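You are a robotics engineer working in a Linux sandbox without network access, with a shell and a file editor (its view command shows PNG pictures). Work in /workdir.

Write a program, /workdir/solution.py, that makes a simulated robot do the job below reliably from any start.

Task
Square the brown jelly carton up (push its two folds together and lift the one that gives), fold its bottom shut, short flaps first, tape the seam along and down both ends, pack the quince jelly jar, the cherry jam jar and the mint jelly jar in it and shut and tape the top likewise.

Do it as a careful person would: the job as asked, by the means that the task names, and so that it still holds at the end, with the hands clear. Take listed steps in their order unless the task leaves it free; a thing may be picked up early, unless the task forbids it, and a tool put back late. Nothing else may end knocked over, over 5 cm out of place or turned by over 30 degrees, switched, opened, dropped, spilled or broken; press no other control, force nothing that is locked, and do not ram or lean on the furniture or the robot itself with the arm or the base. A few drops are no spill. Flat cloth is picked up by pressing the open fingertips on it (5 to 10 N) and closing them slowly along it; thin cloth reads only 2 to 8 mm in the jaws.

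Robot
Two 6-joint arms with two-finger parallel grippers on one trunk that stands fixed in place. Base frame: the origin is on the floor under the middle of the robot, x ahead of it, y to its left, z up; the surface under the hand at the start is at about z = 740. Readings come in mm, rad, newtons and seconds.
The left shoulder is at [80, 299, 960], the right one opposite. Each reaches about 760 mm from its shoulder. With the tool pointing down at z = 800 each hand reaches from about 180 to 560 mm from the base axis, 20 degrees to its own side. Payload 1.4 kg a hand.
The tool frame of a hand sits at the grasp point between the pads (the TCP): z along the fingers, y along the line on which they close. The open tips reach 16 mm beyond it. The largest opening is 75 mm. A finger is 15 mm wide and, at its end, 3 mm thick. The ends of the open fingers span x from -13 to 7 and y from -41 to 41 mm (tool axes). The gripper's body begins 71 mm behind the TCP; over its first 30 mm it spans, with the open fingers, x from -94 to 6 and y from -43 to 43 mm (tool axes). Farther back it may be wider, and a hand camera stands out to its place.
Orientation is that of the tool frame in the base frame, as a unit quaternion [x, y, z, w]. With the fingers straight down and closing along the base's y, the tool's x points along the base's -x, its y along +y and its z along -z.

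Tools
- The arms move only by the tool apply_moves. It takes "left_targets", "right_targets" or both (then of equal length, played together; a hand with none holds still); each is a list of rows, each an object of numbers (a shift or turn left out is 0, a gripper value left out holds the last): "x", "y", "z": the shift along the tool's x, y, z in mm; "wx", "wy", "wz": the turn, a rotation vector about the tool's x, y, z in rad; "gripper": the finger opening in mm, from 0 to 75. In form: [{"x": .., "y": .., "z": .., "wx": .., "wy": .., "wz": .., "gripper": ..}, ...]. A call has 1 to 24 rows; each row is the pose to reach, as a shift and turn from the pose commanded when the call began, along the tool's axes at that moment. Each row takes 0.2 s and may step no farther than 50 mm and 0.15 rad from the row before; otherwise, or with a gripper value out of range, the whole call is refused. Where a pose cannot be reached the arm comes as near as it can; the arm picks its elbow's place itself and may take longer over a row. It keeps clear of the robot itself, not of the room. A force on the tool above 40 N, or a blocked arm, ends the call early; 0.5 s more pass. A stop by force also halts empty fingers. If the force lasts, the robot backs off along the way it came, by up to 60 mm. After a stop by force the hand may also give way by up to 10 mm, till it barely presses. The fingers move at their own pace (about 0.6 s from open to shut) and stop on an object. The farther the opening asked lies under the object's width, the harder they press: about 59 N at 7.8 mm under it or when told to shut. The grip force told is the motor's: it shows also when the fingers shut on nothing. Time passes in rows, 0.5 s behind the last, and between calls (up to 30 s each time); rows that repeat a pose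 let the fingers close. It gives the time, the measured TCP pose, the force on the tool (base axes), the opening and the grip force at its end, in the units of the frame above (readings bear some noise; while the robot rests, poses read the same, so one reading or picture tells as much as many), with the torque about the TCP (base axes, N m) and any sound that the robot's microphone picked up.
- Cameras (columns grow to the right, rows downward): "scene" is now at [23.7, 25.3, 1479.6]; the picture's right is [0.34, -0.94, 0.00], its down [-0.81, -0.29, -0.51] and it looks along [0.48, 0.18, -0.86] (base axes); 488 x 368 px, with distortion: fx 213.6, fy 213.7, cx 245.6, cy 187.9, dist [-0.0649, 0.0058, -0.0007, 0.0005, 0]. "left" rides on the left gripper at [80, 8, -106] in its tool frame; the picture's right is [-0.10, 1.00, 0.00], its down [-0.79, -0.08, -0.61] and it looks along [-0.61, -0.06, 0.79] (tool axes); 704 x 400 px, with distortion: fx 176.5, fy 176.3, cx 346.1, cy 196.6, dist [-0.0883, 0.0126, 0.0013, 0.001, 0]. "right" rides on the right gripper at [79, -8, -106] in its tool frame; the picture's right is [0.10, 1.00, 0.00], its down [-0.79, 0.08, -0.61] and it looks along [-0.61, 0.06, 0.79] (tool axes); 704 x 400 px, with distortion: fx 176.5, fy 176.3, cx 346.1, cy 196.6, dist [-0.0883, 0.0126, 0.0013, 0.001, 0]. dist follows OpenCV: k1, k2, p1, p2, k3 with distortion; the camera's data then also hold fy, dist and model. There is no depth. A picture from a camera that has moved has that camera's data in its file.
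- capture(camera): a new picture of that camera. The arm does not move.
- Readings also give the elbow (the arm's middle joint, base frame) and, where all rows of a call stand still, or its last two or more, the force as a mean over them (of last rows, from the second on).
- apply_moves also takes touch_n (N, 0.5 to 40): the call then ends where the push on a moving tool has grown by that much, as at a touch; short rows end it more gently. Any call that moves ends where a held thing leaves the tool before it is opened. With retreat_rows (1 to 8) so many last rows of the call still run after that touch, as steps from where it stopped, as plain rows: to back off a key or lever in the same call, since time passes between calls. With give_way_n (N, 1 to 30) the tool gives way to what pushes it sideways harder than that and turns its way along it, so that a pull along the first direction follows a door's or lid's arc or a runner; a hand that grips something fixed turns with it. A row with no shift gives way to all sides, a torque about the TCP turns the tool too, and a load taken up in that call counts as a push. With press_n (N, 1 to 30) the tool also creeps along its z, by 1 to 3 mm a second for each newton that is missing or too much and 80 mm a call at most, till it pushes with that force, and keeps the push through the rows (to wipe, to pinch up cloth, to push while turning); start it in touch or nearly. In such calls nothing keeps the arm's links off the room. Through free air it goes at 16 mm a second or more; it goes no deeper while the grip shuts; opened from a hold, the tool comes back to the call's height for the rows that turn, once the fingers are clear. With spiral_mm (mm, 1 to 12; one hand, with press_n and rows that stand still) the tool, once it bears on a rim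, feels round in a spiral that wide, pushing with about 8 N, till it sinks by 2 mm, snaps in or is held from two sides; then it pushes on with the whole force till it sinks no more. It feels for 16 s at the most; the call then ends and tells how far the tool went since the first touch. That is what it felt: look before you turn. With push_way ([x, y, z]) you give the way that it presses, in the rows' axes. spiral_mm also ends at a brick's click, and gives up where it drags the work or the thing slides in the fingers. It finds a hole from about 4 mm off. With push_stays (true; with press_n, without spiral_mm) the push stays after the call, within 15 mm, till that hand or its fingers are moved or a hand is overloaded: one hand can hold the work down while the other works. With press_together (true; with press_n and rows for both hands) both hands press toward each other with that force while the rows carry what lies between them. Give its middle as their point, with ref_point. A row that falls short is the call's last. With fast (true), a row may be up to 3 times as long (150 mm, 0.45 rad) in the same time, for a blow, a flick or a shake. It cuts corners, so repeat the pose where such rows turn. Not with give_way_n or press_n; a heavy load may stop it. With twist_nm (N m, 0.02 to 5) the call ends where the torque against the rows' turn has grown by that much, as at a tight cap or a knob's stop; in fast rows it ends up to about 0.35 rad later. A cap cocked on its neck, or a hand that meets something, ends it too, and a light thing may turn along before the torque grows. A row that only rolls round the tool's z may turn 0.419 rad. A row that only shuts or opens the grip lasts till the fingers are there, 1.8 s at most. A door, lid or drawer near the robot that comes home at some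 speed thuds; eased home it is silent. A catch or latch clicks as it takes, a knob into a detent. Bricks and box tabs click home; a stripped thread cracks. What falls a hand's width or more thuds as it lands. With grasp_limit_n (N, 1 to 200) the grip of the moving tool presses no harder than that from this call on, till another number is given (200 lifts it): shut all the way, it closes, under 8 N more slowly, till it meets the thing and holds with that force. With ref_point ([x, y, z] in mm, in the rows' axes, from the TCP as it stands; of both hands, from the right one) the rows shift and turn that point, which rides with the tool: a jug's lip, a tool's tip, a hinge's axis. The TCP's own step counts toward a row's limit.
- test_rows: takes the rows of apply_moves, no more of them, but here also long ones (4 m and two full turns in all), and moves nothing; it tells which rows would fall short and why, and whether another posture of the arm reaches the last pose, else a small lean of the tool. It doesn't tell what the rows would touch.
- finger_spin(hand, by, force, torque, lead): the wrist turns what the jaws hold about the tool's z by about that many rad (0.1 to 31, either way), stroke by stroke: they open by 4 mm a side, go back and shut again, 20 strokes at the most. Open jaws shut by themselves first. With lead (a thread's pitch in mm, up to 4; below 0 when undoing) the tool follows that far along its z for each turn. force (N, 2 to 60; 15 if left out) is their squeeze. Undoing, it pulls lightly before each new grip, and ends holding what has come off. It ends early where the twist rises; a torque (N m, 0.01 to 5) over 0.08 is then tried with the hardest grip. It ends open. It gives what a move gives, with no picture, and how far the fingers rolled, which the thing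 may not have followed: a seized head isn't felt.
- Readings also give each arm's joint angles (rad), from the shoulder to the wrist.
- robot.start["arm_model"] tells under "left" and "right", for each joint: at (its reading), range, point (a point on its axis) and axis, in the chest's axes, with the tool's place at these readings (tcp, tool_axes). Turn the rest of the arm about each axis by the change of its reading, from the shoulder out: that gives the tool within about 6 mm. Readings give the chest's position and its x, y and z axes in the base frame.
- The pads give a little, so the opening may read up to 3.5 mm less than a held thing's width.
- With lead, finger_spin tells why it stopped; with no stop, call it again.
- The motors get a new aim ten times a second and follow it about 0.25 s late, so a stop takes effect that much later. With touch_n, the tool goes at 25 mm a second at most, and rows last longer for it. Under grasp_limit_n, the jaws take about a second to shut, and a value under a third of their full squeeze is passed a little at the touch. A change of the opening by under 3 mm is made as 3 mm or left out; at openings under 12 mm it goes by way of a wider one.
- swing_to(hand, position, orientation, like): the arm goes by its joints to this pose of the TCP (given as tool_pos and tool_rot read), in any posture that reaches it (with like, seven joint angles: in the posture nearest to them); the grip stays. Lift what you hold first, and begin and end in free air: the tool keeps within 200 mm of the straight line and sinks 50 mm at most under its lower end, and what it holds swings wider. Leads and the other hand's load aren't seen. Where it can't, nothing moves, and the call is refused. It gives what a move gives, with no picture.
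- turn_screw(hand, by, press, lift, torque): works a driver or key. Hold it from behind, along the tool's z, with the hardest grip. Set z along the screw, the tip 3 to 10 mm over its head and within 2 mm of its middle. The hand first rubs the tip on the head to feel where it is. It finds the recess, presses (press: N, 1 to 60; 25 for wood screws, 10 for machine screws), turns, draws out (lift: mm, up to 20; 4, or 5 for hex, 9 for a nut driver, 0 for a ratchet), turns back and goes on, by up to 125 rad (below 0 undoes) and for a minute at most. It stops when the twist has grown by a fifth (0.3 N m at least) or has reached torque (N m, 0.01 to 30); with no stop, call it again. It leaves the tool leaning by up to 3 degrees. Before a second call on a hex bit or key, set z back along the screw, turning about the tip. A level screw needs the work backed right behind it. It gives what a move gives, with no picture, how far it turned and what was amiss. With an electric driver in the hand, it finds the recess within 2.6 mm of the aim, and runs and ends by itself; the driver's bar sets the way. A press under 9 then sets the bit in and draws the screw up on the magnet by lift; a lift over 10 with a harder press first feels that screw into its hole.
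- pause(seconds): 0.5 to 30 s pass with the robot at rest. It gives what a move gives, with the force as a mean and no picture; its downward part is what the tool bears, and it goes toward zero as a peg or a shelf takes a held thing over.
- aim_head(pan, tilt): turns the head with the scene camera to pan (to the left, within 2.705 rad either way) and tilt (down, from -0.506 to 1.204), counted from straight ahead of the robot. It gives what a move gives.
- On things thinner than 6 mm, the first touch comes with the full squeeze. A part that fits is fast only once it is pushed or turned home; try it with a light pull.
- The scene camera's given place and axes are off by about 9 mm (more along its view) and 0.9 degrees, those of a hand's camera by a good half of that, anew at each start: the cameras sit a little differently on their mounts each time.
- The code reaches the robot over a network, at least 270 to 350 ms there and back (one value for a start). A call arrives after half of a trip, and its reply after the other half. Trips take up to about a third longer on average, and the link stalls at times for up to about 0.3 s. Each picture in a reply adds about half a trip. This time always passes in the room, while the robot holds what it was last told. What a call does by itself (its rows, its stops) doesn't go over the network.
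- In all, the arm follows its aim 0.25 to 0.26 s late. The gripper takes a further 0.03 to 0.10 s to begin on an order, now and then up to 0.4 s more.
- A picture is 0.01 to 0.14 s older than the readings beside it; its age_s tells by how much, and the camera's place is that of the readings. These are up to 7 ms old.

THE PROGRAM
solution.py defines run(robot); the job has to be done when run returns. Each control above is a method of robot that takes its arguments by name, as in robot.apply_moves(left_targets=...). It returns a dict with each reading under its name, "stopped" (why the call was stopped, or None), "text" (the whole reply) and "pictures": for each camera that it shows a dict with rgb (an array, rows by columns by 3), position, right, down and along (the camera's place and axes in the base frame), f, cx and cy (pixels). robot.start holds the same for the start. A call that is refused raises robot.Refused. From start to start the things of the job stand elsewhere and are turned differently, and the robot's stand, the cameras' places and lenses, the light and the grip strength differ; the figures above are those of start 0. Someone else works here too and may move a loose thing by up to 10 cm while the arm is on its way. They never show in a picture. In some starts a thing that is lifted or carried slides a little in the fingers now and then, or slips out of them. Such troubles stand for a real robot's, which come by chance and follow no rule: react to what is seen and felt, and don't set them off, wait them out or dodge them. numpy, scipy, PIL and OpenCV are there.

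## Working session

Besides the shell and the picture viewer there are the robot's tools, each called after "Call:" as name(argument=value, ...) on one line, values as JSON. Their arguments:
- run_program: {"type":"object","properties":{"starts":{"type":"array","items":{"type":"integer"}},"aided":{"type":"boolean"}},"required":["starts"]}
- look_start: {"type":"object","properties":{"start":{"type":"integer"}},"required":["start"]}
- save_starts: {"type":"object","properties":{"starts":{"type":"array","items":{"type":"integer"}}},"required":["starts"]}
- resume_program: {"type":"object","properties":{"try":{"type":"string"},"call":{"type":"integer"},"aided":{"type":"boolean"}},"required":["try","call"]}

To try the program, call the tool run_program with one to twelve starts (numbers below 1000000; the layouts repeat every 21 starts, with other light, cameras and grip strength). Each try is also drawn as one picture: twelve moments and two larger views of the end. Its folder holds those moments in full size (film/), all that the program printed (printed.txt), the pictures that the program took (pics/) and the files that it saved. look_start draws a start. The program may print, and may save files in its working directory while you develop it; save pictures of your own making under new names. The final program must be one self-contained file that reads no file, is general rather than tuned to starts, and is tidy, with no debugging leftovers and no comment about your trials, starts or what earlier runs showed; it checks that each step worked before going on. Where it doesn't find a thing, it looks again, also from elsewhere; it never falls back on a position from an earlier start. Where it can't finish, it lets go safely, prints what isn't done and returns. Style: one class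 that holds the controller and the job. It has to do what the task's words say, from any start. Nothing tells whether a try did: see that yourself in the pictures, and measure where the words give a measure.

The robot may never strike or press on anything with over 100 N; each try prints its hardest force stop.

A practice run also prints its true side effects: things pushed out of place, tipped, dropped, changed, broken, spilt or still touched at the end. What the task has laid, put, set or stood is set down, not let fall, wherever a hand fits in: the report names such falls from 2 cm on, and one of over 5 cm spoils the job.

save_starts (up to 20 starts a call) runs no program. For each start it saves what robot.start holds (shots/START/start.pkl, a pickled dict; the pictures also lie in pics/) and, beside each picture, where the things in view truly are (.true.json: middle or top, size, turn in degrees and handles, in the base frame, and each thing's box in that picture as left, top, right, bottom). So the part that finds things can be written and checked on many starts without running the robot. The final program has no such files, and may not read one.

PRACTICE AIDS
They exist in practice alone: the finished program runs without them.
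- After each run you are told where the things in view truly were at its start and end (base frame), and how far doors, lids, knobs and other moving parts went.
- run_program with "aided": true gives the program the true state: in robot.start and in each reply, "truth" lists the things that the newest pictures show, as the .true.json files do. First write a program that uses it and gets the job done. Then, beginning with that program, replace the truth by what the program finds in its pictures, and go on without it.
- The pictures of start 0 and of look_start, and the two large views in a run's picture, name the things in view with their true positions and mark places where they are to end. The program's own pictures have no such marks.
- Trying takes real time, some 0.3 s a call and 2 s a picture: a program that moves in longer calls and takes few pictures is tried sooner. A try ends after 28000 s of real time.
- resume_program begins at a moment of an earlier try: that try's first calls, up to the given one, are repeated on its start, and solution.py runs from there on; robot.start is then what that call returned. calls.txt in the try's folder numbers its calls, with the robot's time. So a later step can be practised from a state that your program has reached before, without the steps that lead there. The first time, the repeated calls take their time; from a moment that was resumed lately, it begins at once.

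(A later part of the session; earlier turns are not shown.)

```bash
cd /workdir; ls; ls dev; wc -l dev/*.py; cat mk.sh lg.sh v.py; cat dev/kin.py dev/arm.py
```

```text
__pycache__
dev
lg.sh
mk.sh
pics
runs
shots
solution.py
start0
tmp
tools_mont.py
v.py
an.py
arm.py
base.py
blk.py
cal.json
calib.py
calib2.py
calib3.py
calib4.py
e1.py
e10.py
e11.py
e12.py
e13.py
e14.py
e15.py
e16.py
e17.py
e18.py
e19.py
e2.py
e20.py
e21.py
e22.py
e23.py
e24.py
e25.py
e26.py
e27.py
e3.py
e4.py
e5.py
e6.py
e7.py
e8.py
e9.py
fric.py
give.py
gunw.py
kin.py
kp.py
lag.py
rep.py
s1.py
s2.py
s3.py
s4.py
s5.py
s6.py
top.py
tr.py
vis.py
vw.py
   18 dev/an.py
   26 dev/arm.py
  118 dev/base.py
   12 dev/blk.py
   61 dev/calib.py
   33 dev/calib2.py
   24 dev/calib3.py
   26 dev/calib4.py
   16 dev/e1.py
   10 dev/e10.py
   38 dev/e11.py
   18 dev/e12.py
   27 dev/e13.py
   22 dev/e14.py
   19 dev/e15.py
   12 dev/e16.py
   18 dev/e17.py
   10 dev/e18.py
   22 dev/e19.py
   24 dev/e2.py
   33 dev/e20.py
   26 dev/e21.py
   14 dev/e22.py
   13 dev/e23.py
   14 dev/e24.py
   14 dev/e25.py
   15 dev/e26.py
   15 dev/e27.py
   24 dev/e3.py
   26 dev/e4.py
   20 dev/e5.py
   25 dev/e6.py
   30 dev/e7.py
   22 dev/e8.py
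   20 dev/e9.py
   21 dev/fric.py
   45 dev/give.py
   15 dev/gunw.py
   65 dev/kin.py
   15 dev/kp.py
    8 dev/lag.py
   10 dev/rep.py
   25 dev/s1.py
   22 dev/s2.py
   14 dev/s3.py
    8 dev/s4.py
   32 dev/s5.py
    8 dev/s6.py
    7 dev/top.py
  197 dev/tr.py
   55 dev/vis.py
   24 dev/vw.py
 1436 total
#!/bin/bash
cd /workdir; (sed '/^if __name__/,$d' dev/kin.py; cat dev/arm.py dev/base.py; cat "$@") > solution.py; python3 -m py_compile solution.py
#!/bin/bash
cat $(ls -dt /workdir/runs/${1:-}* | head -1)/log.txt
#!/usr/bin/env python3
"""v.py run cols scale name[:x0,y0,x1,y1] ...  (hand pictures are turned by 180 degrees; crop applies after turning)"""
import sys,glob,cv2,numpy as np
run=sorted(glob.glob('/workdir/runs/%s*'%sys.argv[1]))[-1] if sys.argv[1]!='L' else sorted(glob.glob('/workdir/runs/*'),key=lambda x:int(x.split('/')[-1].split('_')[0]))[-1]
cols=int(sys.argv[2]); sc=float(sys.argv[3]); ims=[]
for a in sys.argv[4:]:
    n,_,crop=a.partition(':')
    for f in sorted(glob.glob(run+'/pics/'+n+'*.png')) or sorted(glob.glob(run+'/'+n+'*.png')):
        if '000_' in f and n.startswith('*'): continue
        i=cv2.imread(f)
        if '/pics/' in f and 'scene' not in f: i=cv2.rotate(i,cv2.ROTATE_180)
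        if crop:
            x0,y0,x1,y1=map(int,crop.split(',')); i=i[y0:y1,x0:x1]
        i=cv2.resize(i,None,fx=sc,fy=sc,interpolation=cv2.INTER_CUBIC if sc>1 else cv2.INTER_AREA)
        cv2.putText(i,f.split('/')[-1][:-4],(3,14),cv2.FONT_HERSHEY_SIMPLEX,0.5,(0,255,255),1)
        ims.append(i)
h=max(i.shape[0] for i in ims); w=max(i.shape[1] for i in ims); rows=(len(ims)+cols-1)//cols
M=np.zeros((rows*h,min(cols,len(ims))*w,3),np.uint8)
for k,i in enumerate(ims):
    r,c=divmod(k,cols); M[r*h:r*h+i.shape[0],c*w:c*w+i.shape[1]]=i
cv2.imwrite('/workdir/tmp/m.png',M); print(run,len(ims),M.shape)
import numpy as np
from scipy.spatial.transform import Rotation as Rot

def unit(v):
    v=np.asarray(v,float); return v/np.linalg.norm(v)
def frame(z, y):
    z=unit(z); y=np.array(y,float); y=unit(y-z*(y@z))
    return np.column_stack([np.cross(y,z),y,z])
def rot(axis,deg):
    return Rot.from_rotvec(unit(axis)*np.radians(deg)).as_matrix()

def fk_model(m,q):
    p=np.array(m['tcp'],float); R=np.array(m['tool_axes'],float).T
    for i in reversed(range(7)):
        a=np.array(m['axis'][i],float)
        if not a.any(): continue
        T=Rot.from_rotvec(a/np.linalg.norm(a)*(q[i]-m['at'][i])).as_matrix(); o=np.array(m['point'][i])
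        p=o+T@(p-o); R=T@R
    return p+[0,0,960.1],R

LO=np.array([-2.583,-1.536,0.035,-1.536,0.035,-2.059]); HI=np.array([3.019,2.059,3.054,1.536,3.107,2.059])
def ik(hand,p,R):
    """joint angles and margin to the limits (negative = out of reach)"""
    s=1 if hand=='left' else -1
    W=np.asarray(p,float)-166.2*R[:,2]-44.2*R[:,0]-[60,300*s,960.1]
    az=np.arctan2(W[1],W[0]); r=np.array([np.cos(az),np.sin(az),0]); n=np.array([-r[1],r[0],0])
    z=R[:,2]
    pitch=np.arctan2(z@r,z[2])%(2*np.pi)
    d=np.sin(pitch)*r+np.cos(pitch)*np.array([0,0,1.])
    yaw=np.arcsin(np.clip(z@n,-1,1))
    P=np.array([W@r-20,W[2]])-74*np.array([np.sin(pitch),np.cos(pitch)])
    L1,L2=264.,np.hypot(245,60); D=np.linalg.norm(P)
    c=(D*D-L1*L1-L2*L2)/(2*L1*L2)
    e=np.arccos(np.clip(c,-1,1))
    q2=np.arctan2(P[0],P[1])-np.arctan2(L2*np.sin(e),L1+L2*np.cos(e))
    q3=e+np.arctan2(60,245)
    q4=pitch-q2-q3
    a5=np.cross(d,n)
    x0=-a5*-1
    x0=np.cross(n,d); y0=np.cross(z,x0)
    roll=np.arctan2(R[:,0]@y0,R[:,0]@x0)
    q=np.array([-s*az,q2,q3,q4,np.pi/2+s*yaw,-s*roll])
    m=min((q-LO).min(),(HI-q).min(),e-0.0 if c<=1 else (L1+L2-D)/100)
    return q,m
def fk(hand,q,links=False):
    s=1 if hand=='left' else -1
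    az=-s*q[0]; r=np.array([np.cos(az),np.sin(az),0]); n=np.array([-r[1],r[0],0]); up=np.array([0,0,1.])
    way=lambda a: np.sin(a)*r+np.cos(a)*up
    S=np.array([60,300*s,960.1])+20*r; E=S+264*way(q[1]); P=E+np.hypot(245,60)*way(q[1]+q[2]-np.arctan2(60,245))
    d=way(q[1]+q[2]+q[3]); W=P+74*d
    yaw=s*(q[4]-np.pi/2); z=d*np.cos(yaw)+n*np.sin(yaw)
    x0=np.cross(n,d); y0=np.cross(z,x0); roll=-s*q[5]
    x=x0*np.cos(roll)+y0*np.sin(roll)
    p=W+166.2*z+44.2*x; R=np.column_stack([x,np.cross(z,x),z])
    return (p,R,[S,E,P,W]) if links else (p,R)
if __name__=='__main__':
    import pickle
    s=pickle.load(open('/workdir/shots/0/start.pkl','rb'))
    rng=np.random.default_rng(0)
    for h in('left','right'):
        m=s['arm_model'][h]
        for k in range(4):
            q=np.array(m['at'])+rng.uniform(-.5,.5,7); q[2]=0
            p,R=fk_model(m,q)
            print(np.delete(q,2).round(3), (fk(h,np.delete(q,2))[0]-p).round(2),np.abs(fk(h,np.delete(q,2))[1]-R).max().round(4))
KP=np.array([80,80,80,10,10,10.]); GIVE=np.radians([0.06,0.05,0.045,0.2,0.3,0.15]); PLAY=np.radians([0,0,0,.15,.15,.15])
def give(t): return GIVE*t+PLAY*np.tanh(t/.05)
def rv(v): return Rot.from_rotvec(v).as_matrix()
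def axes(hand,q):
    s=1 if hand=='left' else -1
    p,R,(S,E,P,W)=fk(hand,q,True); az=-s*q[0]; n=np.array([-np.sin(az),np.cos(az),0]); d=unit(W-P)
    return p,R,np.array([[60,300*s,900],S,E,P,W,W]),np.array([[0,0,-s],n,n,n,s*np.cross(d,n),-s*R[:,2]])
def torques(hand,q,loads,own=False):
    """joint torques of forces [(point in tool axes, force in base axes)]"""
    p,R,O,A=axes(hand,q); tau=np.zeros(6)
    for pt,F in loads: tau+=(A*np.cross(p+R@np.asarray(pt,float)-O,F)).sum(1)/1000
    if own:
        for k,pt,m in((2,(O[1]+O[2])/2,1.4),(3,(O[2]+O[3])/2,1.0),(4,(O[3]+O[4])/2,.45),(5,O[4],.4),(6,O[4]+70*R[:,2],.7)):
            tau[:k]+=(A[:k]*np.cross(pt-O[:k],[0,0,-9.81*m])).sum(1)/1000
    return tau
class Model:
    def __init__(s,hand,x=None):
        s.h=hand; s.x=np.zeros(18) if x is None else np.array(x); s.o=np.array([60,300 if hand=='left' else -300,900.])
    def pose(s,q,loads=()):
        p,R=fk(s.h,q+s.x[:6]+give(torques(s.h,q,loads,True))); B=rv(s.x[9:12])
        return s.o+B@(p-s.o)+s.x[6:9],B@R
    def joints(s,p,R,loads=()):
        B=rv(s.x[9:12]); q0,m=ik(s.h,s.o+B.T@(p-s.x[6:9]-s.o),B.T@R)
        return q0-s.x[:6]-give(torques(s.h,q0,loads,True)),m
    def camera(s,q,mount,loads=()):
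        p,R=s.pose(q,loads); return p+R@(mount[0]+s.x[12:15]),R@rv(s.x[15:18])@mount[1]
```

```bash
cd /workdir; cat dev/base.py dev/tr.py dev/e24.py
```

```text
import json, pickle
HANDS=('left','right'); UP=np.array([0,0,1.])
class Rec:
    def __init__(s,robot):
        s._r=robot; s.start=robot.start; s.Refused=robot.Refused; s._f=open('calls.pkl','wb'); s.n=0
        s._dump('start',{},robot.start)
    def _dump(s,name,kw,r):
        pickle.dump((name,kw,r),s._f); s._f.flush()
    def __getattr__(s,name):
        def f(**kw):
            r=getattr(s._r,name)(**kw); s.n+=1; s._dump(name,kw,r); return r
        return f
class Base:
    def __init__(s, robot, cal=None, resume=None):
        robot=Rec(robot); s.r=robot; s.last=robot.start; s.logf=open('log.txt','w'); s.take(robot.start)
        x=json.load(open('/workdir/dev/cal.json')).get(str(cal),{})
        s.model={h:Model(h,x.get(h)) for h in HANDS}; s.loads={h:[] for h in HANDS}; s.bias={h:np.zeros(6) for h in HANDS}; s.quiet=False
        if resume:
            import glob
            st=pickle.load(open(glob.glob('/workdir/runs/%s*/state_%s.pkl'%resume)[0],'rb')); s.cmd,s.goal,s.loads,s.bias,s.mem,s.r.n,s.last=st
        else:
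            s.cmd={h:s.meas(h) for h in HANDS}; s.goal={h:s.pose(h) for h in HANDS}; s.mem={}
    def save(s,name):
        s.log('SAVE',name,'call',s.r.n); pickle.dump((s.cmd,s.goal,s.loads,s.bias,s.mem,s.r.n,s.last),open('state_%s.pkl'%name,'wb'))
    def log(s,*a):
        print(*a,file=s.logf,flush=True)
    def meas(s,h):
        return np.array(s.last[h+'_tool_pos']),Rot.from_quat(s.last[h+'_tool_rot']).as_matrix()
    def q(s,h): return ik(h,*s.meas(h))[0]
    def pose(s,h): return s.model[h].pose(s.q(h),s.loads[h])
    def force(s,h):
        q=s.q(h); tau=KP*(q-ik(h,*s.cmd[h])[0])-torques(h,q,s.loads[h])
        J=np.array([torques(h,q,[((0,0,10),e)]) for e in np.eye(3)]).T; W=1/np.array([.4,.5,.5,.2,.06,.06])
        return np.linalg.lstsq(J*W[:,None],tau*W,rcond=None)[0]
    def report(s,hs):
        extra=[l for l in s.last['text'].split('\n') if not l.startswith(('left_','right_','chest','head','clock')) and 'joints allow' not in l and not l.startswith('stops so far')]
        for h in hs:
            p,R=s.pose(h); pc,Rc=s.goal[h]
            if not s.quiet: s.log('#%d'%s.r.n,h[0],pc.round().astype(int),'err',(p-pc).round().astype(int),np.degrees(Rot.from_matrix(R@Rc.T).as_rotvec()).round().astype(int),'F',np.round(s.last[h+'_ft_force']).astype(int),s.force(h).round().astype(int),'g',s.last[h+'_grip_width'])
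        if extra or s.last['stopped']: s.log('   !!',s.last['stopped'],extra)
    def path(s,paths,step=36,astep=0.12,**kw):
        """paths: hand -> list of (p,R,grip[,push]) waypoints of equal length; push = (point in tool axes, force exerted)"""
        hs=list(paths); cur={h:s.goal[h] for h in hs}; dense={h:[] for h in hs}
        for k in range(len(paths[hs[0]])):
            n=1
            for h in hs:
                p,R=paths[h][k][:2]
                n=max(n,np.ceil(np.linalg.norm(np.array(p)-cur[h][0])/step),np.ceil(Rot.from_matrix(cur[h][1].T@R).magnitude()/astep))
            n=int(n)
            for h in hs:
                p,R,g=paths[h][k][:3]; p=np.array(p,float); p0,R0=cur[h]; w=Rot.from_matrix(R0.T@R).as_rotvec()
                loads=s.loads[h]+[(pt,-np.array(F,float)) for pt,F in paths[h][k][3:]]
                for i in range(1,n+1):
                    pp,RR=p0+(p-p0)*i/n,R0@rv(w*i/n); q,m=s.model[h].joints(pp,RR,loads)
                    q=q-torques(h,q,loads)/KP+s.bias[h]
                    m=min(m,(q-LO).min(),(HI-q).min())
                    if m<0:
                        s.log('LIMIT',h,pp.round(),q.round(2),round(m,2)); q=np.clip(q,LO+.01,HI-.01)
                        if m<-0.1: raise RuntimeError('limit')
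                    dense[h].append((q,g))
                cur[h]=(p,R)
        rows={h:[] for h in hs}; prev={h:ik(h,*s.cmd[h])[0] for h in hs}
        for k in range(len(dense[hs[0]])):
            n=1
            for h in hs:
                a,b=fk(h,prev[h]),fk(h,dense[h][k][0])
                n=int(max(n,np.ceil(np.linalg.norm(a[0]-b[0])/45),np.ceil(Rot.from_matrix(a[1].T@b[1]).magnitude()/.14)))
            for h in hs:
                q,g=dense[h][k]; rows[h]+=[(*fk(h,prev[h]+(q-prev[h])*i/n),g) for i in range(1,n+1)]; prev[h]=q
        s.goal.update(cur); N=len(rows[hs[0]])
        for a in range(0,N,24):
            args={}
            for h in hs:
                p0,R0=s.cmd[h]; args[h+'_targets']=L=[]
                for p,R,g in rows[h][a:a+24]:
                    row=dict(zip(['x','y','z','wx','wy','wz'],map(float,np.r_[R0.T@(p-p0),Rot.from_matrix(R0.T@R).as_rotvec()])))
                    if g is not None: row['gripper']=float(g)
                    L.append(row)
            s.last=s.r.apply_moves(**args,**kw); s.take(s.last)
            for h in hs: s.cmd[h]=rows[h][a:a+24][-1][:2]
            bad=s.last['stopped'] or 'out of reach' in s.last['text']
            if bad or a+24>=N: s.report(hs)
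            if bad:
                for h in (HANDS if s.last["stopped"] else hs): s.cmd[h]=s.meas(h); s.goal[h]=s.pose(h)
                return False
        return True
    def joint(s,h,p,R,g=None,**kw):
        M=s.model[h]; q0=M.joints(*s.goal[h])[0]; q1,m=M.joints(np.array(p,float),R)
        if m<0: s.log('UNREACHABLE',h,p,q1); return False
        n=1
        while True:
            P=[M.pose(q0+(q1-q0)*i/n) for i in range(n+1)]
            if all(np.linalg.norm(a[0]-b[0])<42 and Rot.from_matrix(a[1].T@b[1]).magnitude()<0.13 for a,b in zip(P,P[1:])): break
            n+=1
        return s.path({h:[(*x,g) for x in P[1:]]},step=44,astep=0.135,**kw)
    def move(s,h,p,R=None,g=None,push=None,**kw):
        return s.path({h:[(p,s.goal[h][1] if R is None else R,g)+((push,) if push else ())]},**kw)
    def settle(s,*hs):
        for h in hs: s.bias[h]=s.bias[h]+0.7*(s.model[h].joints(*s.goal[h],s.loads[h])[0]-s.q(h))
        s.path({h:[(*s.goal[h],None)] for h in hs})
    def grip(s,h,g,**kw):
        return s.path({h:[(*s.goal[h],g)]*2},**kw)
    def look(s,*cams):
        for cam in cams:
            r=s.r.capture(camera=cam); s.take(r)
        return r['pictures'][cam]
    def take(s,r):
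        s.truth={t['name'].replace('brown jelly carton ','') :t for t in r.get('truth',[])}
    def angles(s):
        s.log('  ANG',' '.join('%s=%d'%(''.join(w[0] for w in k.split()),t['now']) for k,t in sorted(s.truth.items()) if 'now' in t),*[(t['centre'],t['yaw'],t['tilt']) for k,t in s.truth.items() if k=='brown jelly carton'])
DOWN=frame([0,0,-1],[0,1,0])
def carry(c,h,a,b,R=DOWN,R2=DOWN,z=775):
    c.joint(h,[*a,880],R,75); c.move(h,[*a,z]); c.grip(h,0,grasp_limit_n=35); c.move(h,[*a,880]); c.joint(h,[*b,880],R2); c.log('grip',c.last[h+'_grip_width']); c.move(h,[*b,z+1],step=20); c.grip(h,75,grasp_limit_n=200); c.move(h,[*b,900])
def side(s,tilt,u=np.array([0,-1.,0])):
    t=np.radians(tilt); z=s*u*np.sin(t)-UP*np.cos(t); x=-np.cross(UP,u)
    return np.column_stack([x,np.cross(z,x),z])
def tcp(tip,R): return np.array(tip,float)-16*R[:,2]
TIP=(0,0,15)
WALLS=('front','right','back','left')
def true_carton(c):
    """centre, axes (x along the long walls, y to the top, z from front to back), wall angle, flap angles from the truth"""
    T=c.truth; a=[T[k]['now'] if k!='back wall' else 180-T[k]['now'] for k in('left wall','right wall','back wall') if k in T]
    t=np.radians(a[0] if a else c.mem.get('open',90)); e=np.array([np.cos(t),0,np.sin(t)]); X=np.array([1.,0,0]); Y=np.array([0,1.,0])
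    mid={'front':-75*e,'right':110*X,'back':75*e,'left':-110*X}; A=[];B=[]
    for k,m in mid.items():
        h=50.5 if k in('front','back') else 46.75
        if k+' wall' in T: A.append(m*1.015); B.append(T[k+' wall']['centre'])
        for e2,sg in(('bottom',-1),('top',1)):
            n='%s %s flap'%(k,e2)
            if n in T: A.append(m+sg*h*Y); B.append(T[n]['pivot'])
    if 'brown jelly carton' in T: A.append(mid['front']); B.append(T['brown jelly carton']['centre'])
    A=np.array(A);B=np.array(B); R=Rot.align_vectors(B-B.mean(0),A-A.mean(0))[0].as_matrix(); o=B.mean(0)-R@A.mean(0)
    c.mem['open']=np.degrees(t)
    c.log('  CARTON',o.round(),'X',R[:,0].round(2),'Y',R[:,1].round(2),'open %.1f'%np.degrees(t),' '.join('%s=%.0f'%(''.join(w[0] for w in k.split()[:2]),v['now']) for k,v in sorted(T.items()) if 'flap' in k))
    return o,R,np.degrees(t)
ROLLER=np.array([141.5,-50.5,0]); GUN_COM=np.array([14,3,0.])
def gun_grip(tau,flip,gx,gz=-5):
    a=np.radians(tau); z=np.array([np.sin(a),0,-np.cos(a)]); R=frame(z,[0,-1 if flip else 1,0])
    return np.array([gx,-17.5,gz]),R
def gun_axes(d,theta):
    t=np.radians(theta); X=-UP*np.cos(t)-d*np.sin(t); Y=-d*np.cos(t)+UP*np.sin(t)
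    return np.column_stack([X,Y,np.cross(X,Y)])
def gun_wp(c,roller,G,F=None):
    pg,Rg=c.mem['grip']; w=(roller+G@(pg-ROLLER),G@Rg,None)
    return w if F is None else w+((Rg.T@(ROLLER-pg),F),)
def gun_now(c,h='left'):
    """roller, axes, force on the roller"""
    pg,Rg=c.mem['grip']; q=c.q(h); pt=Rg.T@(ROLLER-pg)
    tau=KP*(q-ik(h,*c.cmd[h])[0])-torques(h,q,c.loads[h])
    J=np.array([torques(h,q,[(pt,e)]) for e in np.eye(3)]).T; W=1/np.array([.4,.5,.5,.2,.08,.08])
    F=np.linalg.lstsq(J*W[:,None],tau*W,rcond=None)[0]
    p,R=c.model[h].pose(q,c.loads[h]+[(pt,F)]); G=R@Rg.T
    T=c.truth.get('blue tape gun')
    c.log('  ROLLER',(p+R@pt).round(),'X',G[:,0].round(2),'F',F.round(1),'g',c.last[h+'_grip_width'],'ctr',(p-G@pg).round(),T and T['centre'],T and ('h',(p+G@([-93,-17.5,0]-pg)).round(),T['handles'][0]))
    return p+R@pt,G,F
def take_gun(c,h,g,G,grip):
    p,R=g+G@grip[0],G@grip[1]
    c.joint(h,p+[0,0,100],R,60); c.move(h,p); c.grip(h,0,grasp_limit_n=200)
    c.mem['grip']=grip; c.loads[h]=[(grip[1].T@(GUN_COM-grip[0]),np.array([0,0,-4.7]))]
    c.move(h,p+[0,0,40],step=15); c.move(h,p+[0,0,110])
def put_gun(c,h,g,G):
    grip=c.mem['grip']; p,R=g+G@grip[0],G@grip[1]
    c.joint(h,p+[0,0,100],R); c.move(h,p+[0,0,15]); c.loads[h]=[]; c.move(h,p,step=8); c.grip(h,60); c.move(h,p+[0,0,110])
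def true_gun(c):
    T=c.truth['blue tape gun']; c.log('  GUN',T); return np.array(T['centre'],float),rot(UP,T['yaw'])
def dirn(psi): return np.array([np.cos(np.radians(psi)),np.sin(np.radians(psi)),0])
def both(c,*W,**kw): return c.path({h:[w[h] for w in W] for h in W[0]},**kw)
def lean(d,deg):
    """fingers pointing down, leaning toward d"""
    return d*np.sin(np.radians(deg))-UP*np.cos(np.radians(deg))
def clamp(o,X,a,gap,F,beta=10,half=113,g=60):
    w={}
    for h,s in(('left',1),('right',-1)):
        dn=rot(-X,a)@-UP; i=s*X; b=np.radians(beta); z=i*np.cos(b)+dn*np.sin(b); x=dn*np.cos(b)-i*np.sin(b)
        R=np.column_stack([x,np.cross(z,x),z]); w[h]=(tcp(o-(half+gap)*i,R),R,g,(TIP,F*i))
    return w
def turn(c,o,X,o2,X2,top,by,a0,F=8,keep=False):
    w=clamp(o,X,a0,30,0)
    if not keep:
        for h in HANDS: c.joint(h,*clamp(o+60*UP,X,a0,30,0)[h][:3]) or c.move(h,*clamp(o+60*UP,X,a0,30,0)[h][:3])
    both(c,w); both(c,clamp(o,X,a0,0,0),step=15); both(c,clamp(o,X,a0,0,F)); true_carton(c)
    at=lambda p,z:np.array([p[0],p[1],z]); o2=np.array(o2,float)
    both(c,clamp(o+10*UP,X,a0,0,F),clamp(at(o,top),X,a0,0,F),step=15)
    both(c,clamp(at(o2,top),X2,a0,0,F),*[clamp(at(o2,top),X2,a0+by*k,0,F) for k in np.linspace(0,1,7)[1:]],step=15); true_carton(c)
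    both(c,clamp(o2+15*UP,X2,a0+by,0,F)); both(c,clamp(o2,X2,a0+by,0,F),step=6); true_carton(c)
    both(c,clamp(o2,X2,a0+by,0,0),clamp(o2,X2,a0+by,30,0),step=15); return true_carton(c)
def flap_wp(hinge,i,a,ln,r=58,out=0,F=0,g=60):
    t=np.radians(a); way=UP*np.cos(t)+i*np.sin(t); n=UP*np.sin(t)-i*np.cos(t); z=lean(i,ln); R=frame(z,np.cross(UP,i))
    return [(tcp(hinge+r*way+(3+out)*n,RR),RR,g,(TIP,-F*n)) for RR in(R,R*[-1,-1,1])]
def psi_of(C): return np.degrees(np.arctan2(C[1,0],C[0,0]))%180
def spin(c,o,p0,p1,z,o2=None):
    sg=np.sign(p1-p0); o=np.array([o[0],o[1],z]); o2=o if o2 is None else np.array([o2[0],o2[1],z])
    def w(k,gap,up=0):
        d=dirn(p0+(p1-p0)*k); n=np.cross(UP,d); W={}
        for h,s in(('left',1),('right',-1)):
            t=o+(o2-o)*k+s*(85*d-sg*(78+gap)*n)+up*UP
            zz=lean(unit(np.array([0.35,-s,0])+0.5*s*sg*n),55); R=frame(zz,np.cross(zz,-UP)); W[h]=(tcp(t,R),R,0)
        return W
    both(c,w(0,25,60)); both(c,w(0,25)); both(c,w(0,0),*[w(k,0) for k in np.linspace(0,1,10)[1:]],w(1,25),step=15); return true_carton(c)
def fold(c,o,i,half,h,A,r=58,out=0,g=60,F=3):
    both(c,*[{hh:flap_wp(o+h*UP-s*half*i,s*i,a,np.interp(a,[0,90,140],[60,45,30]),r,out,F*np.clip(a/45,0,1),g)[0] for hh,s in(('left',1),('right',-1))} for a in A]); return true_carton(c)
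def straddle(o,X,m,A,B,r=42,lam=55,FA=(0,0),FB=(0,0),back=0):
    """o: centre at the long hinges' height; m: inboard direction; A,B: (lateral, height) of the inner and outer tips; forces as (inboard, down)"""
    w={}
    for h,s in(('left',1),('right',-1)):
        i=s*X; z=lean(i,lam); base=o-76.5*m-111.5*i
        a=base+A[0]*m+A[1]*UP+r*i; b=base+B[0]*m+B[1]*UP+(r+(B[1]-A[1])/np.tan(np.radians(lam)))*i
        R=frame(z,a-b)
        if R[2,0]>0: R=R*[-1,-1,1]
        g=min(75,np.linalg.norm(a-b)); mid=a+unit(b-a)*g/2-7*R[:,0]-back*z; p=tcp(mid,R)
        w[h]=(p,R,g,(R.T@(a-p),FA[0]*m-FA[1]*UP),(R.T@(b-p),FB[0]*m-FB[1]*UP))
    return w
def tip_now(c,h):
    F=c.force(h); p,R=c.model[h].pose(c.q(h),c.loads[h]+[(TIP,F)]); return p+16*R[:,2],F
def place(c,o,psi,o2,psi2,F=5,dz=25,half=78,lift=8):
    n=lambda p:np.cross(dirn(p),UP); o=np.array(o,float)+dz*UP; o2=np.array([o2[0],o2[1],o[2]])
    K=lambda o,p,gap,F:clamp(o,n(p),0,gap,F,12,half,70)
    both(c,K(o,psi,40,0)); both(c,K(o,psi,0,0),step=12)
    both(c,K(o,psi,0,F),K(o+lift*UP,psi,0,F),K(o2+lift*UP,psi2,0,F),K(o2,psi2,0,F),K(o2,psi2,0,0),K(o2,psi2,25,0),step=12); return true_carton(c)
def drag_plan(o,psi,o2,psi2,zt,ends=False):
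    """zt: height of the flaps' top edges"""
    best=(-9,)
    for turn_ in((psi2-psi+90)%180-90,(psi2-psi+90)%180-90-180*np.sign((psi2-psi+90)%180-90)):
      for h in HANDS:
        for a,half,offs in((0,76.5,(-60,0,60)),(180,76.5,(-60,0,60)))+(((90,111.5,(-30,30)),(270,111.5,(-30,30))) if ends else()):
          for off in offs:
            for ln in(-15,0,15,30):
              for sg in(1,-1):
                W=[]
                for k in np.linspace(0,1,7):
                    d=dirn(psi+a+k*turn_); n=np.cross(UP,d); p=(1-k)*np.array([o[0],o[1],zt-22])+k*np.array([o2[0],o2[1],zt-22])+half*n+off*d
                    z=lean(sg*d,ln); W.append((p,frame(z,sg*n)))
                m=9
                for p,R in [W[0],W[-1],(W[0][0]+50*UP,W[0][1]),(W[-1][0]+50*UP,W[-1][1])]+W[1:-1]:
                    m=min(m,ik(h,p,R)[1])
                    if m<best[0]: break
                m=min(m,.45)-abs(off)*.0005-abs(turn_)*.0005
                if m>best[0]: best=(m,h,W,(a,off,ln,sg,turn_))
    return best
def drag(c,o,psi,o2,psi2,zt,lift=3):
    m,h,W,info=drag_plan(o,psi,o2,psi2,zt); c.log('drag',round(m,2),h,info)
    c.joint(h,W[0][0]+55*UP,W[0][1],45); c.move(h,W[0][0]); c.grip(h,0,grasp_limit_n=30)
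    c.path({h:[(p+lift*UP,R,0) for p,R in W]+[(*W[-1],0)]},step=18,astep=.08); c.grip(h,45,grasp_limit_n=200); c.move(h,W[-1][0]+55*UP)
    return h,true_carton(c)
def poke(tip,az,ln,g=0,F=np.zeros(3),roll=0):
    z=lean(dirn(az),ln); R=frame(z,np.cross(UP,dirn(az)))@rot([0,0,1],roll)
    return (tcp(tip,R),R,g,(TIP,np.array(F,float)))
def flap_pt(hinge,i,a,r,out=0,F=0):
    t=np.radians(a); way=UP*np.cos(t)+i*np.sin(t); n=UP*np.sin(t)-i*np.cos(t)
    return hinge+r*way+(4+out)*n,-F*n
def gun_go(c,top,d,al,up,th,Fd=0,Fz=0,step=10,look=(),lat=0):
    i=np.cross(UP,d)
    c.path({'right':[gun_wp(c,top+al*d+up*UP+lat*i,gun_axes(d,th),Fd*d+Fz*UP)]},step=step)
    L=c.log; c.log=lambda *a:None; p,G,F=gun_now(c,'right'); o,C,t=true_carton(c); c.log=L; T=c.truth
    c.log('#%d cmd'%c.r.n,al,up,th,Fd,Fz,'| al %.0f up %.0f lat %.0f th %.0f  Fd %.1f Fz %.1f Fl %.1f'%((p-top)@d,(p-top)[2],(p-top)@i,np.degrees(np.arctan2(-G[:,0]@d,-G[2,0])),F@d,F[2],F@i),o.round(),'%.0f'%psi_of(C),*['%s=%.0f'%(''.join(w[0] for w in k.split()[:2]),v['now']) for k,v in sorted(T.items()) if 'flap' in k and k[0] in 'bf'])
    if look: c.look(*look)
class Roll:
    def __init__(s,c,o,d,h=52): s.c=c; s.top=o+h*UP; s.d=d; s.i=np.cross(UP,d); s.off=np.zeros(3)
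    def __call__(s,al,up,th,Fd=0,Fz=0,step=5,look=(),fix=0.6):
        c,d,i,top=s.c,s.d,s.i,s.top; T=top+al*d+up*UP; f=Fd*d+Fz*UP
        c.path({'right':[gun_wp(c,T+s.off,gun_axes(d,th),f)]},step=step,astep=.06)
        L=c.log; c.log=lambda *a:None; p,G,F=gun_now(c,'right'); o,C,t=true_carton(c); c.log=L
        c.log('#%d cmd'%c.r.n,al,up,th,Fd,Fz,'| al %.0f up %.0f lat %.0f th %.0f  Fd %.1f Fz %.1f Fl %.1f'%((p-top)@d,(p-top)[2],(p-top)@i,np.degrees(np.arctan2(-G[:,0]@d,-G[2,0])),F@d,F[2],F@i),'off %.0f %.0f %.0f'%(s.off@d,s.off[2],s.off@i),o.round(),*['%s=%.0f'%(''.join(w[0] for w in k.split()[:2]),v['now']) for k,v in sorted(c.truth.items()) if 'bottom flap' in k and k[0] in 'bf'])
        e=T-p
        if f.any(): e-=unit(f)*(e@unit(f))
        s.off=s.off+fix*np.clip(e,-10,10); s.off*=min(1,20/max(1,np.linalg.norm(s.off)))
        if look: c.look(*look)
def probe(c,h,poses):
    p0,R0=c.cmd[h]
    rows=[dict(zip(['x','y','z','wx','wy','wz'],map(float,np.r_[R0.T@(p-p0),Rot.from_matrix(R0.T@R).as_rotvec()]))) for p,R in poses]
    return c.r.test_rows(**{h+'_targets':rows})
def longs(c,o,d,hz=50.5,err=0):
    i=np.cross(UP,d); o=o+err*i
    L=Flap(c,'left',o+hz*UP-76.5*i+35*d,i,-65); R=Flap(c,'right',o+hz*UP+76.5*i+35*d,-i,65)
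    def step(l,r,g=.18):
        both(c,{'left':l,'right':r}); c.log(L.learn(g),'|',R.learn(g),'|',brief(c))
    step(L.wp(0,25),R.wp(0,25),0); step(L.wp(0,8),R.wp(0,8),0); step(L.wp(0),R.wp(0))
    for a in(8,16,26,38,50,62,74,85): step(L.wp(a),R.wp(a))
    L.T=R.T=0; step(L.wp(90,N=9),R.wp(90,N=9),0)
    p=tip_now(c,'left')[0]
    def spread(g,roll,F,both_=0,ln=50):
        R=poke(p,-65,ln)[1]; R=rot(dirn(-65),roll)@R; m=p-g/2*R[:,1]
        return (tcp(m,R),R,g,((0,g/2*(1-both_),15),-F*UP))
    c.path({'left':[spread(g,-6,9) for g in(0,12,24,36,48,56,56)]+[spread(56,0,9),spread(56,0,12,.7)]}); c.log(brief(c),tip_now(c,'left'),p)
    r=tip_now(c,'right')[0]
    c.path({'right':[poke(r,65,52),poke(r+20*i+25*UP,65,52),poke(r+130*i+100*UP,65,52)]}); c.log(brief(c)); c.mem['hold']=spread(56,0,18,1,28)
    c.path({'left':[spread(56,0,13,1,40),c.mem['hold']]}); c.log(brief(c),tip_now(c,'left'),c.last['left_ft_force'])
def stroke(c,o,d,hz=52,F=5):
    i=np.cross(UP,d); go=Roll(c,o,d,hz)
    go(-150,-60,-8,step=10); go(-140,-60,-8); go(-132,-60,-8); go(-125,-60,-8,1,fix=0); go(-125,-60,-8,F,fix=0); go(-125,-35,-8,F,fix=0); go(-125,-8,-8,F,fix=0); go(-128,-3,-8,fix=0); go(-128,18,-6,fix=0); go(-102,18,0,fix=0); go(-102,13,0,0,-1,fix=0); go(-102,13,0,0,-F,fix=0)
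    go(-75,13,2,0,-F,fix=0); go(-48,13,5,0,-F,fix=0)
    at=lambda across,along,up=0:o+(hz+2.5+up)*UP+across*i+along*d
    p,R,g,_=c.mem['hold']
    c.path({'left':[(p,R,g),(p+25*UP,R,g),poke(at(-52,20,25),-105,45,0),poke(at(-52,20,2),-105,45,0),poke(at(-52,20),-105,45,0,-18*UP)]},step=12); c.save('side')
    go(-20,13,12,0,-F,fix=0); go(10,13,22,0,-F,fix=0); go(50,13,35,0,-F,fix=0); go(85,13,46,0,-F,fix=0); go(106,13,52,0,-F,fix=0); c.save('edge'); go(110,17,54,fix=0); go(133,15,54); go(133,-14,54); go(125,-14,54,-1,fix=0)
    c.path({'left':[poke(at(-52,20),-105,45,0,-19*UP+3*d)]})
    go(125,-14,54,-F,fix=0); go(125,-38,54,-F,fix=0); go(125,-62,54,-F,fix=0); c.save('down')
    for th in(46,40,34,28): go(125,-62,th,-F,fix=0)
    go(150,-62,30,fix=0); go(170,-40,30,fix=0); go(170,30,30,fix=0); go(170,80,30,fix=0)
class Flap:
    """one fingertip folding one flap; the push is learnt from how far the tip lags"""
    def __init__(s,c,h,hinge,i,az,tau=420,r=54,leans=(70,52)):
        s.c,s.h,s.hinge,s.i,s.az,s.tau,s.r,s.leans=c,h,np.array(hinge,float),i,az,tau,r,leans; s.N=0; s.T=0; s.a=0
    def wp(s,a,out=0,N=None,al=0):
        s.a=a; t=np.radians(a); s.way=UP*np.cos(t)+s.i*np.sin(t); s.n=UP*np.sin(t)-s.i*np.cos(t)
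        s.p=s.hinge+s.r*s.way+(4+out)*s.n+al*np.cross(s.i,UP)
        f=np.zeros(3) if out else -((min(a/21,1)*s.tau/s.r+s.N) if N is None else N)*s.n+s.T*s.way
        return poke(s.p,s.az,np.interp(a,[0,90],s.leans),0,f)
    def learn(s,gain=0.18):
        p,F=tip_now(s.c,s.h); e=s.p-p
        s.N=np.clip(s.N-gain*e@s.n,-3,5); s.T=np.clip(s.T+gain*e@s.way,-1.2,1.2); v=p-s.hinge
        return '%s a %.0f r %.0f al %.0f Fn %.1f Ft %.1f N %.1f T %.1f'%(s.h[0],np.degrees(np.arctan2(v@s.i,v[2])+4/s.r),np.hypot(v@s.i,v[2]),v@np.cross(s.i,UP),F@s.n,F@s.way,s.N,s.T)
def brief(c):
    L=c.log; c.log=lambda *a:None; o,C,t=true_carton(c); c.log=L
    return '%s %.0f '%(o.round(),psi_of(C))+' '.join('%s=%.0f'%(''.join(w[0] for w in k.split()[:2]),v['now']) for k,v in sorted(c.truth.items()) if 'flap' in k)
def run(robot):
    c=Base(robot,6,('039','placed')); c.quiet=True
    o,C,t=true_carton(c)
    d=dirn(psi_of(C)); i=np.cross(UP,d)
    longs(c,o,d,err=6); c.look('scene'); c.save('held')
    g,G=np.array([398,-440,769.]),rot(UP,80)
    c.joint('right',[380,-400,980],DOWN,60)
    take_gun(c,'right',g,G,gun_grip(20,True,-50)); gun_now(c,'right')
    G=gun_axes(d,0); r=o-160*d+5*UP
    c.joint('right',*gun_wp(c,r+[-40,-120,20],gun_axes(dirn(130),0))[:2]); c.path({'right':[gun_wp(c,r,G)]}); gun_now(c,'right'); o,C,t=true_carton(c); c.save('gun')
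    stroke(c,o,dirn(psi_of(C)))
    c.look('scene'); c.joint('right',*gun_wp(c,np.array([400,-300,950.]),gun_axes(dirn(120),0))[:2]); c.look('scene'); true_carton(c)
    at=lambda across,along,up=0:o+(54.5+up)*UP+across*i+along*d
    c.path({'left':[poke(at(-52,20),-105,45,0),poke(at(-150,20,80),-65,60,0)]}); true_carton(c); c.save('taped'); c.look('scene')
```

```bash
cd /workdir; ./v.py 047 3 1 '*scene'; ls runs/047_start6 runs/047_start6/pics | head -40
```

```text
/workdir/runs/047_start6 4 (736, 1464, 3)
runs/047_start6:
calls.pkl
calls.txt
film
film.png
log.txt
pics
printed.txt
solution.py
state_down.pkl
state_edge.pkl
state_gun.pkl
state_held.pkl
state_side.pkl
state_taped.pkl

runs/047_start6/pics:
188_scene.json
188_scene.png
238_scene.json
238_scene.png
240_scene.json
240_scene.png
242_scene.json
242_scene.png
```

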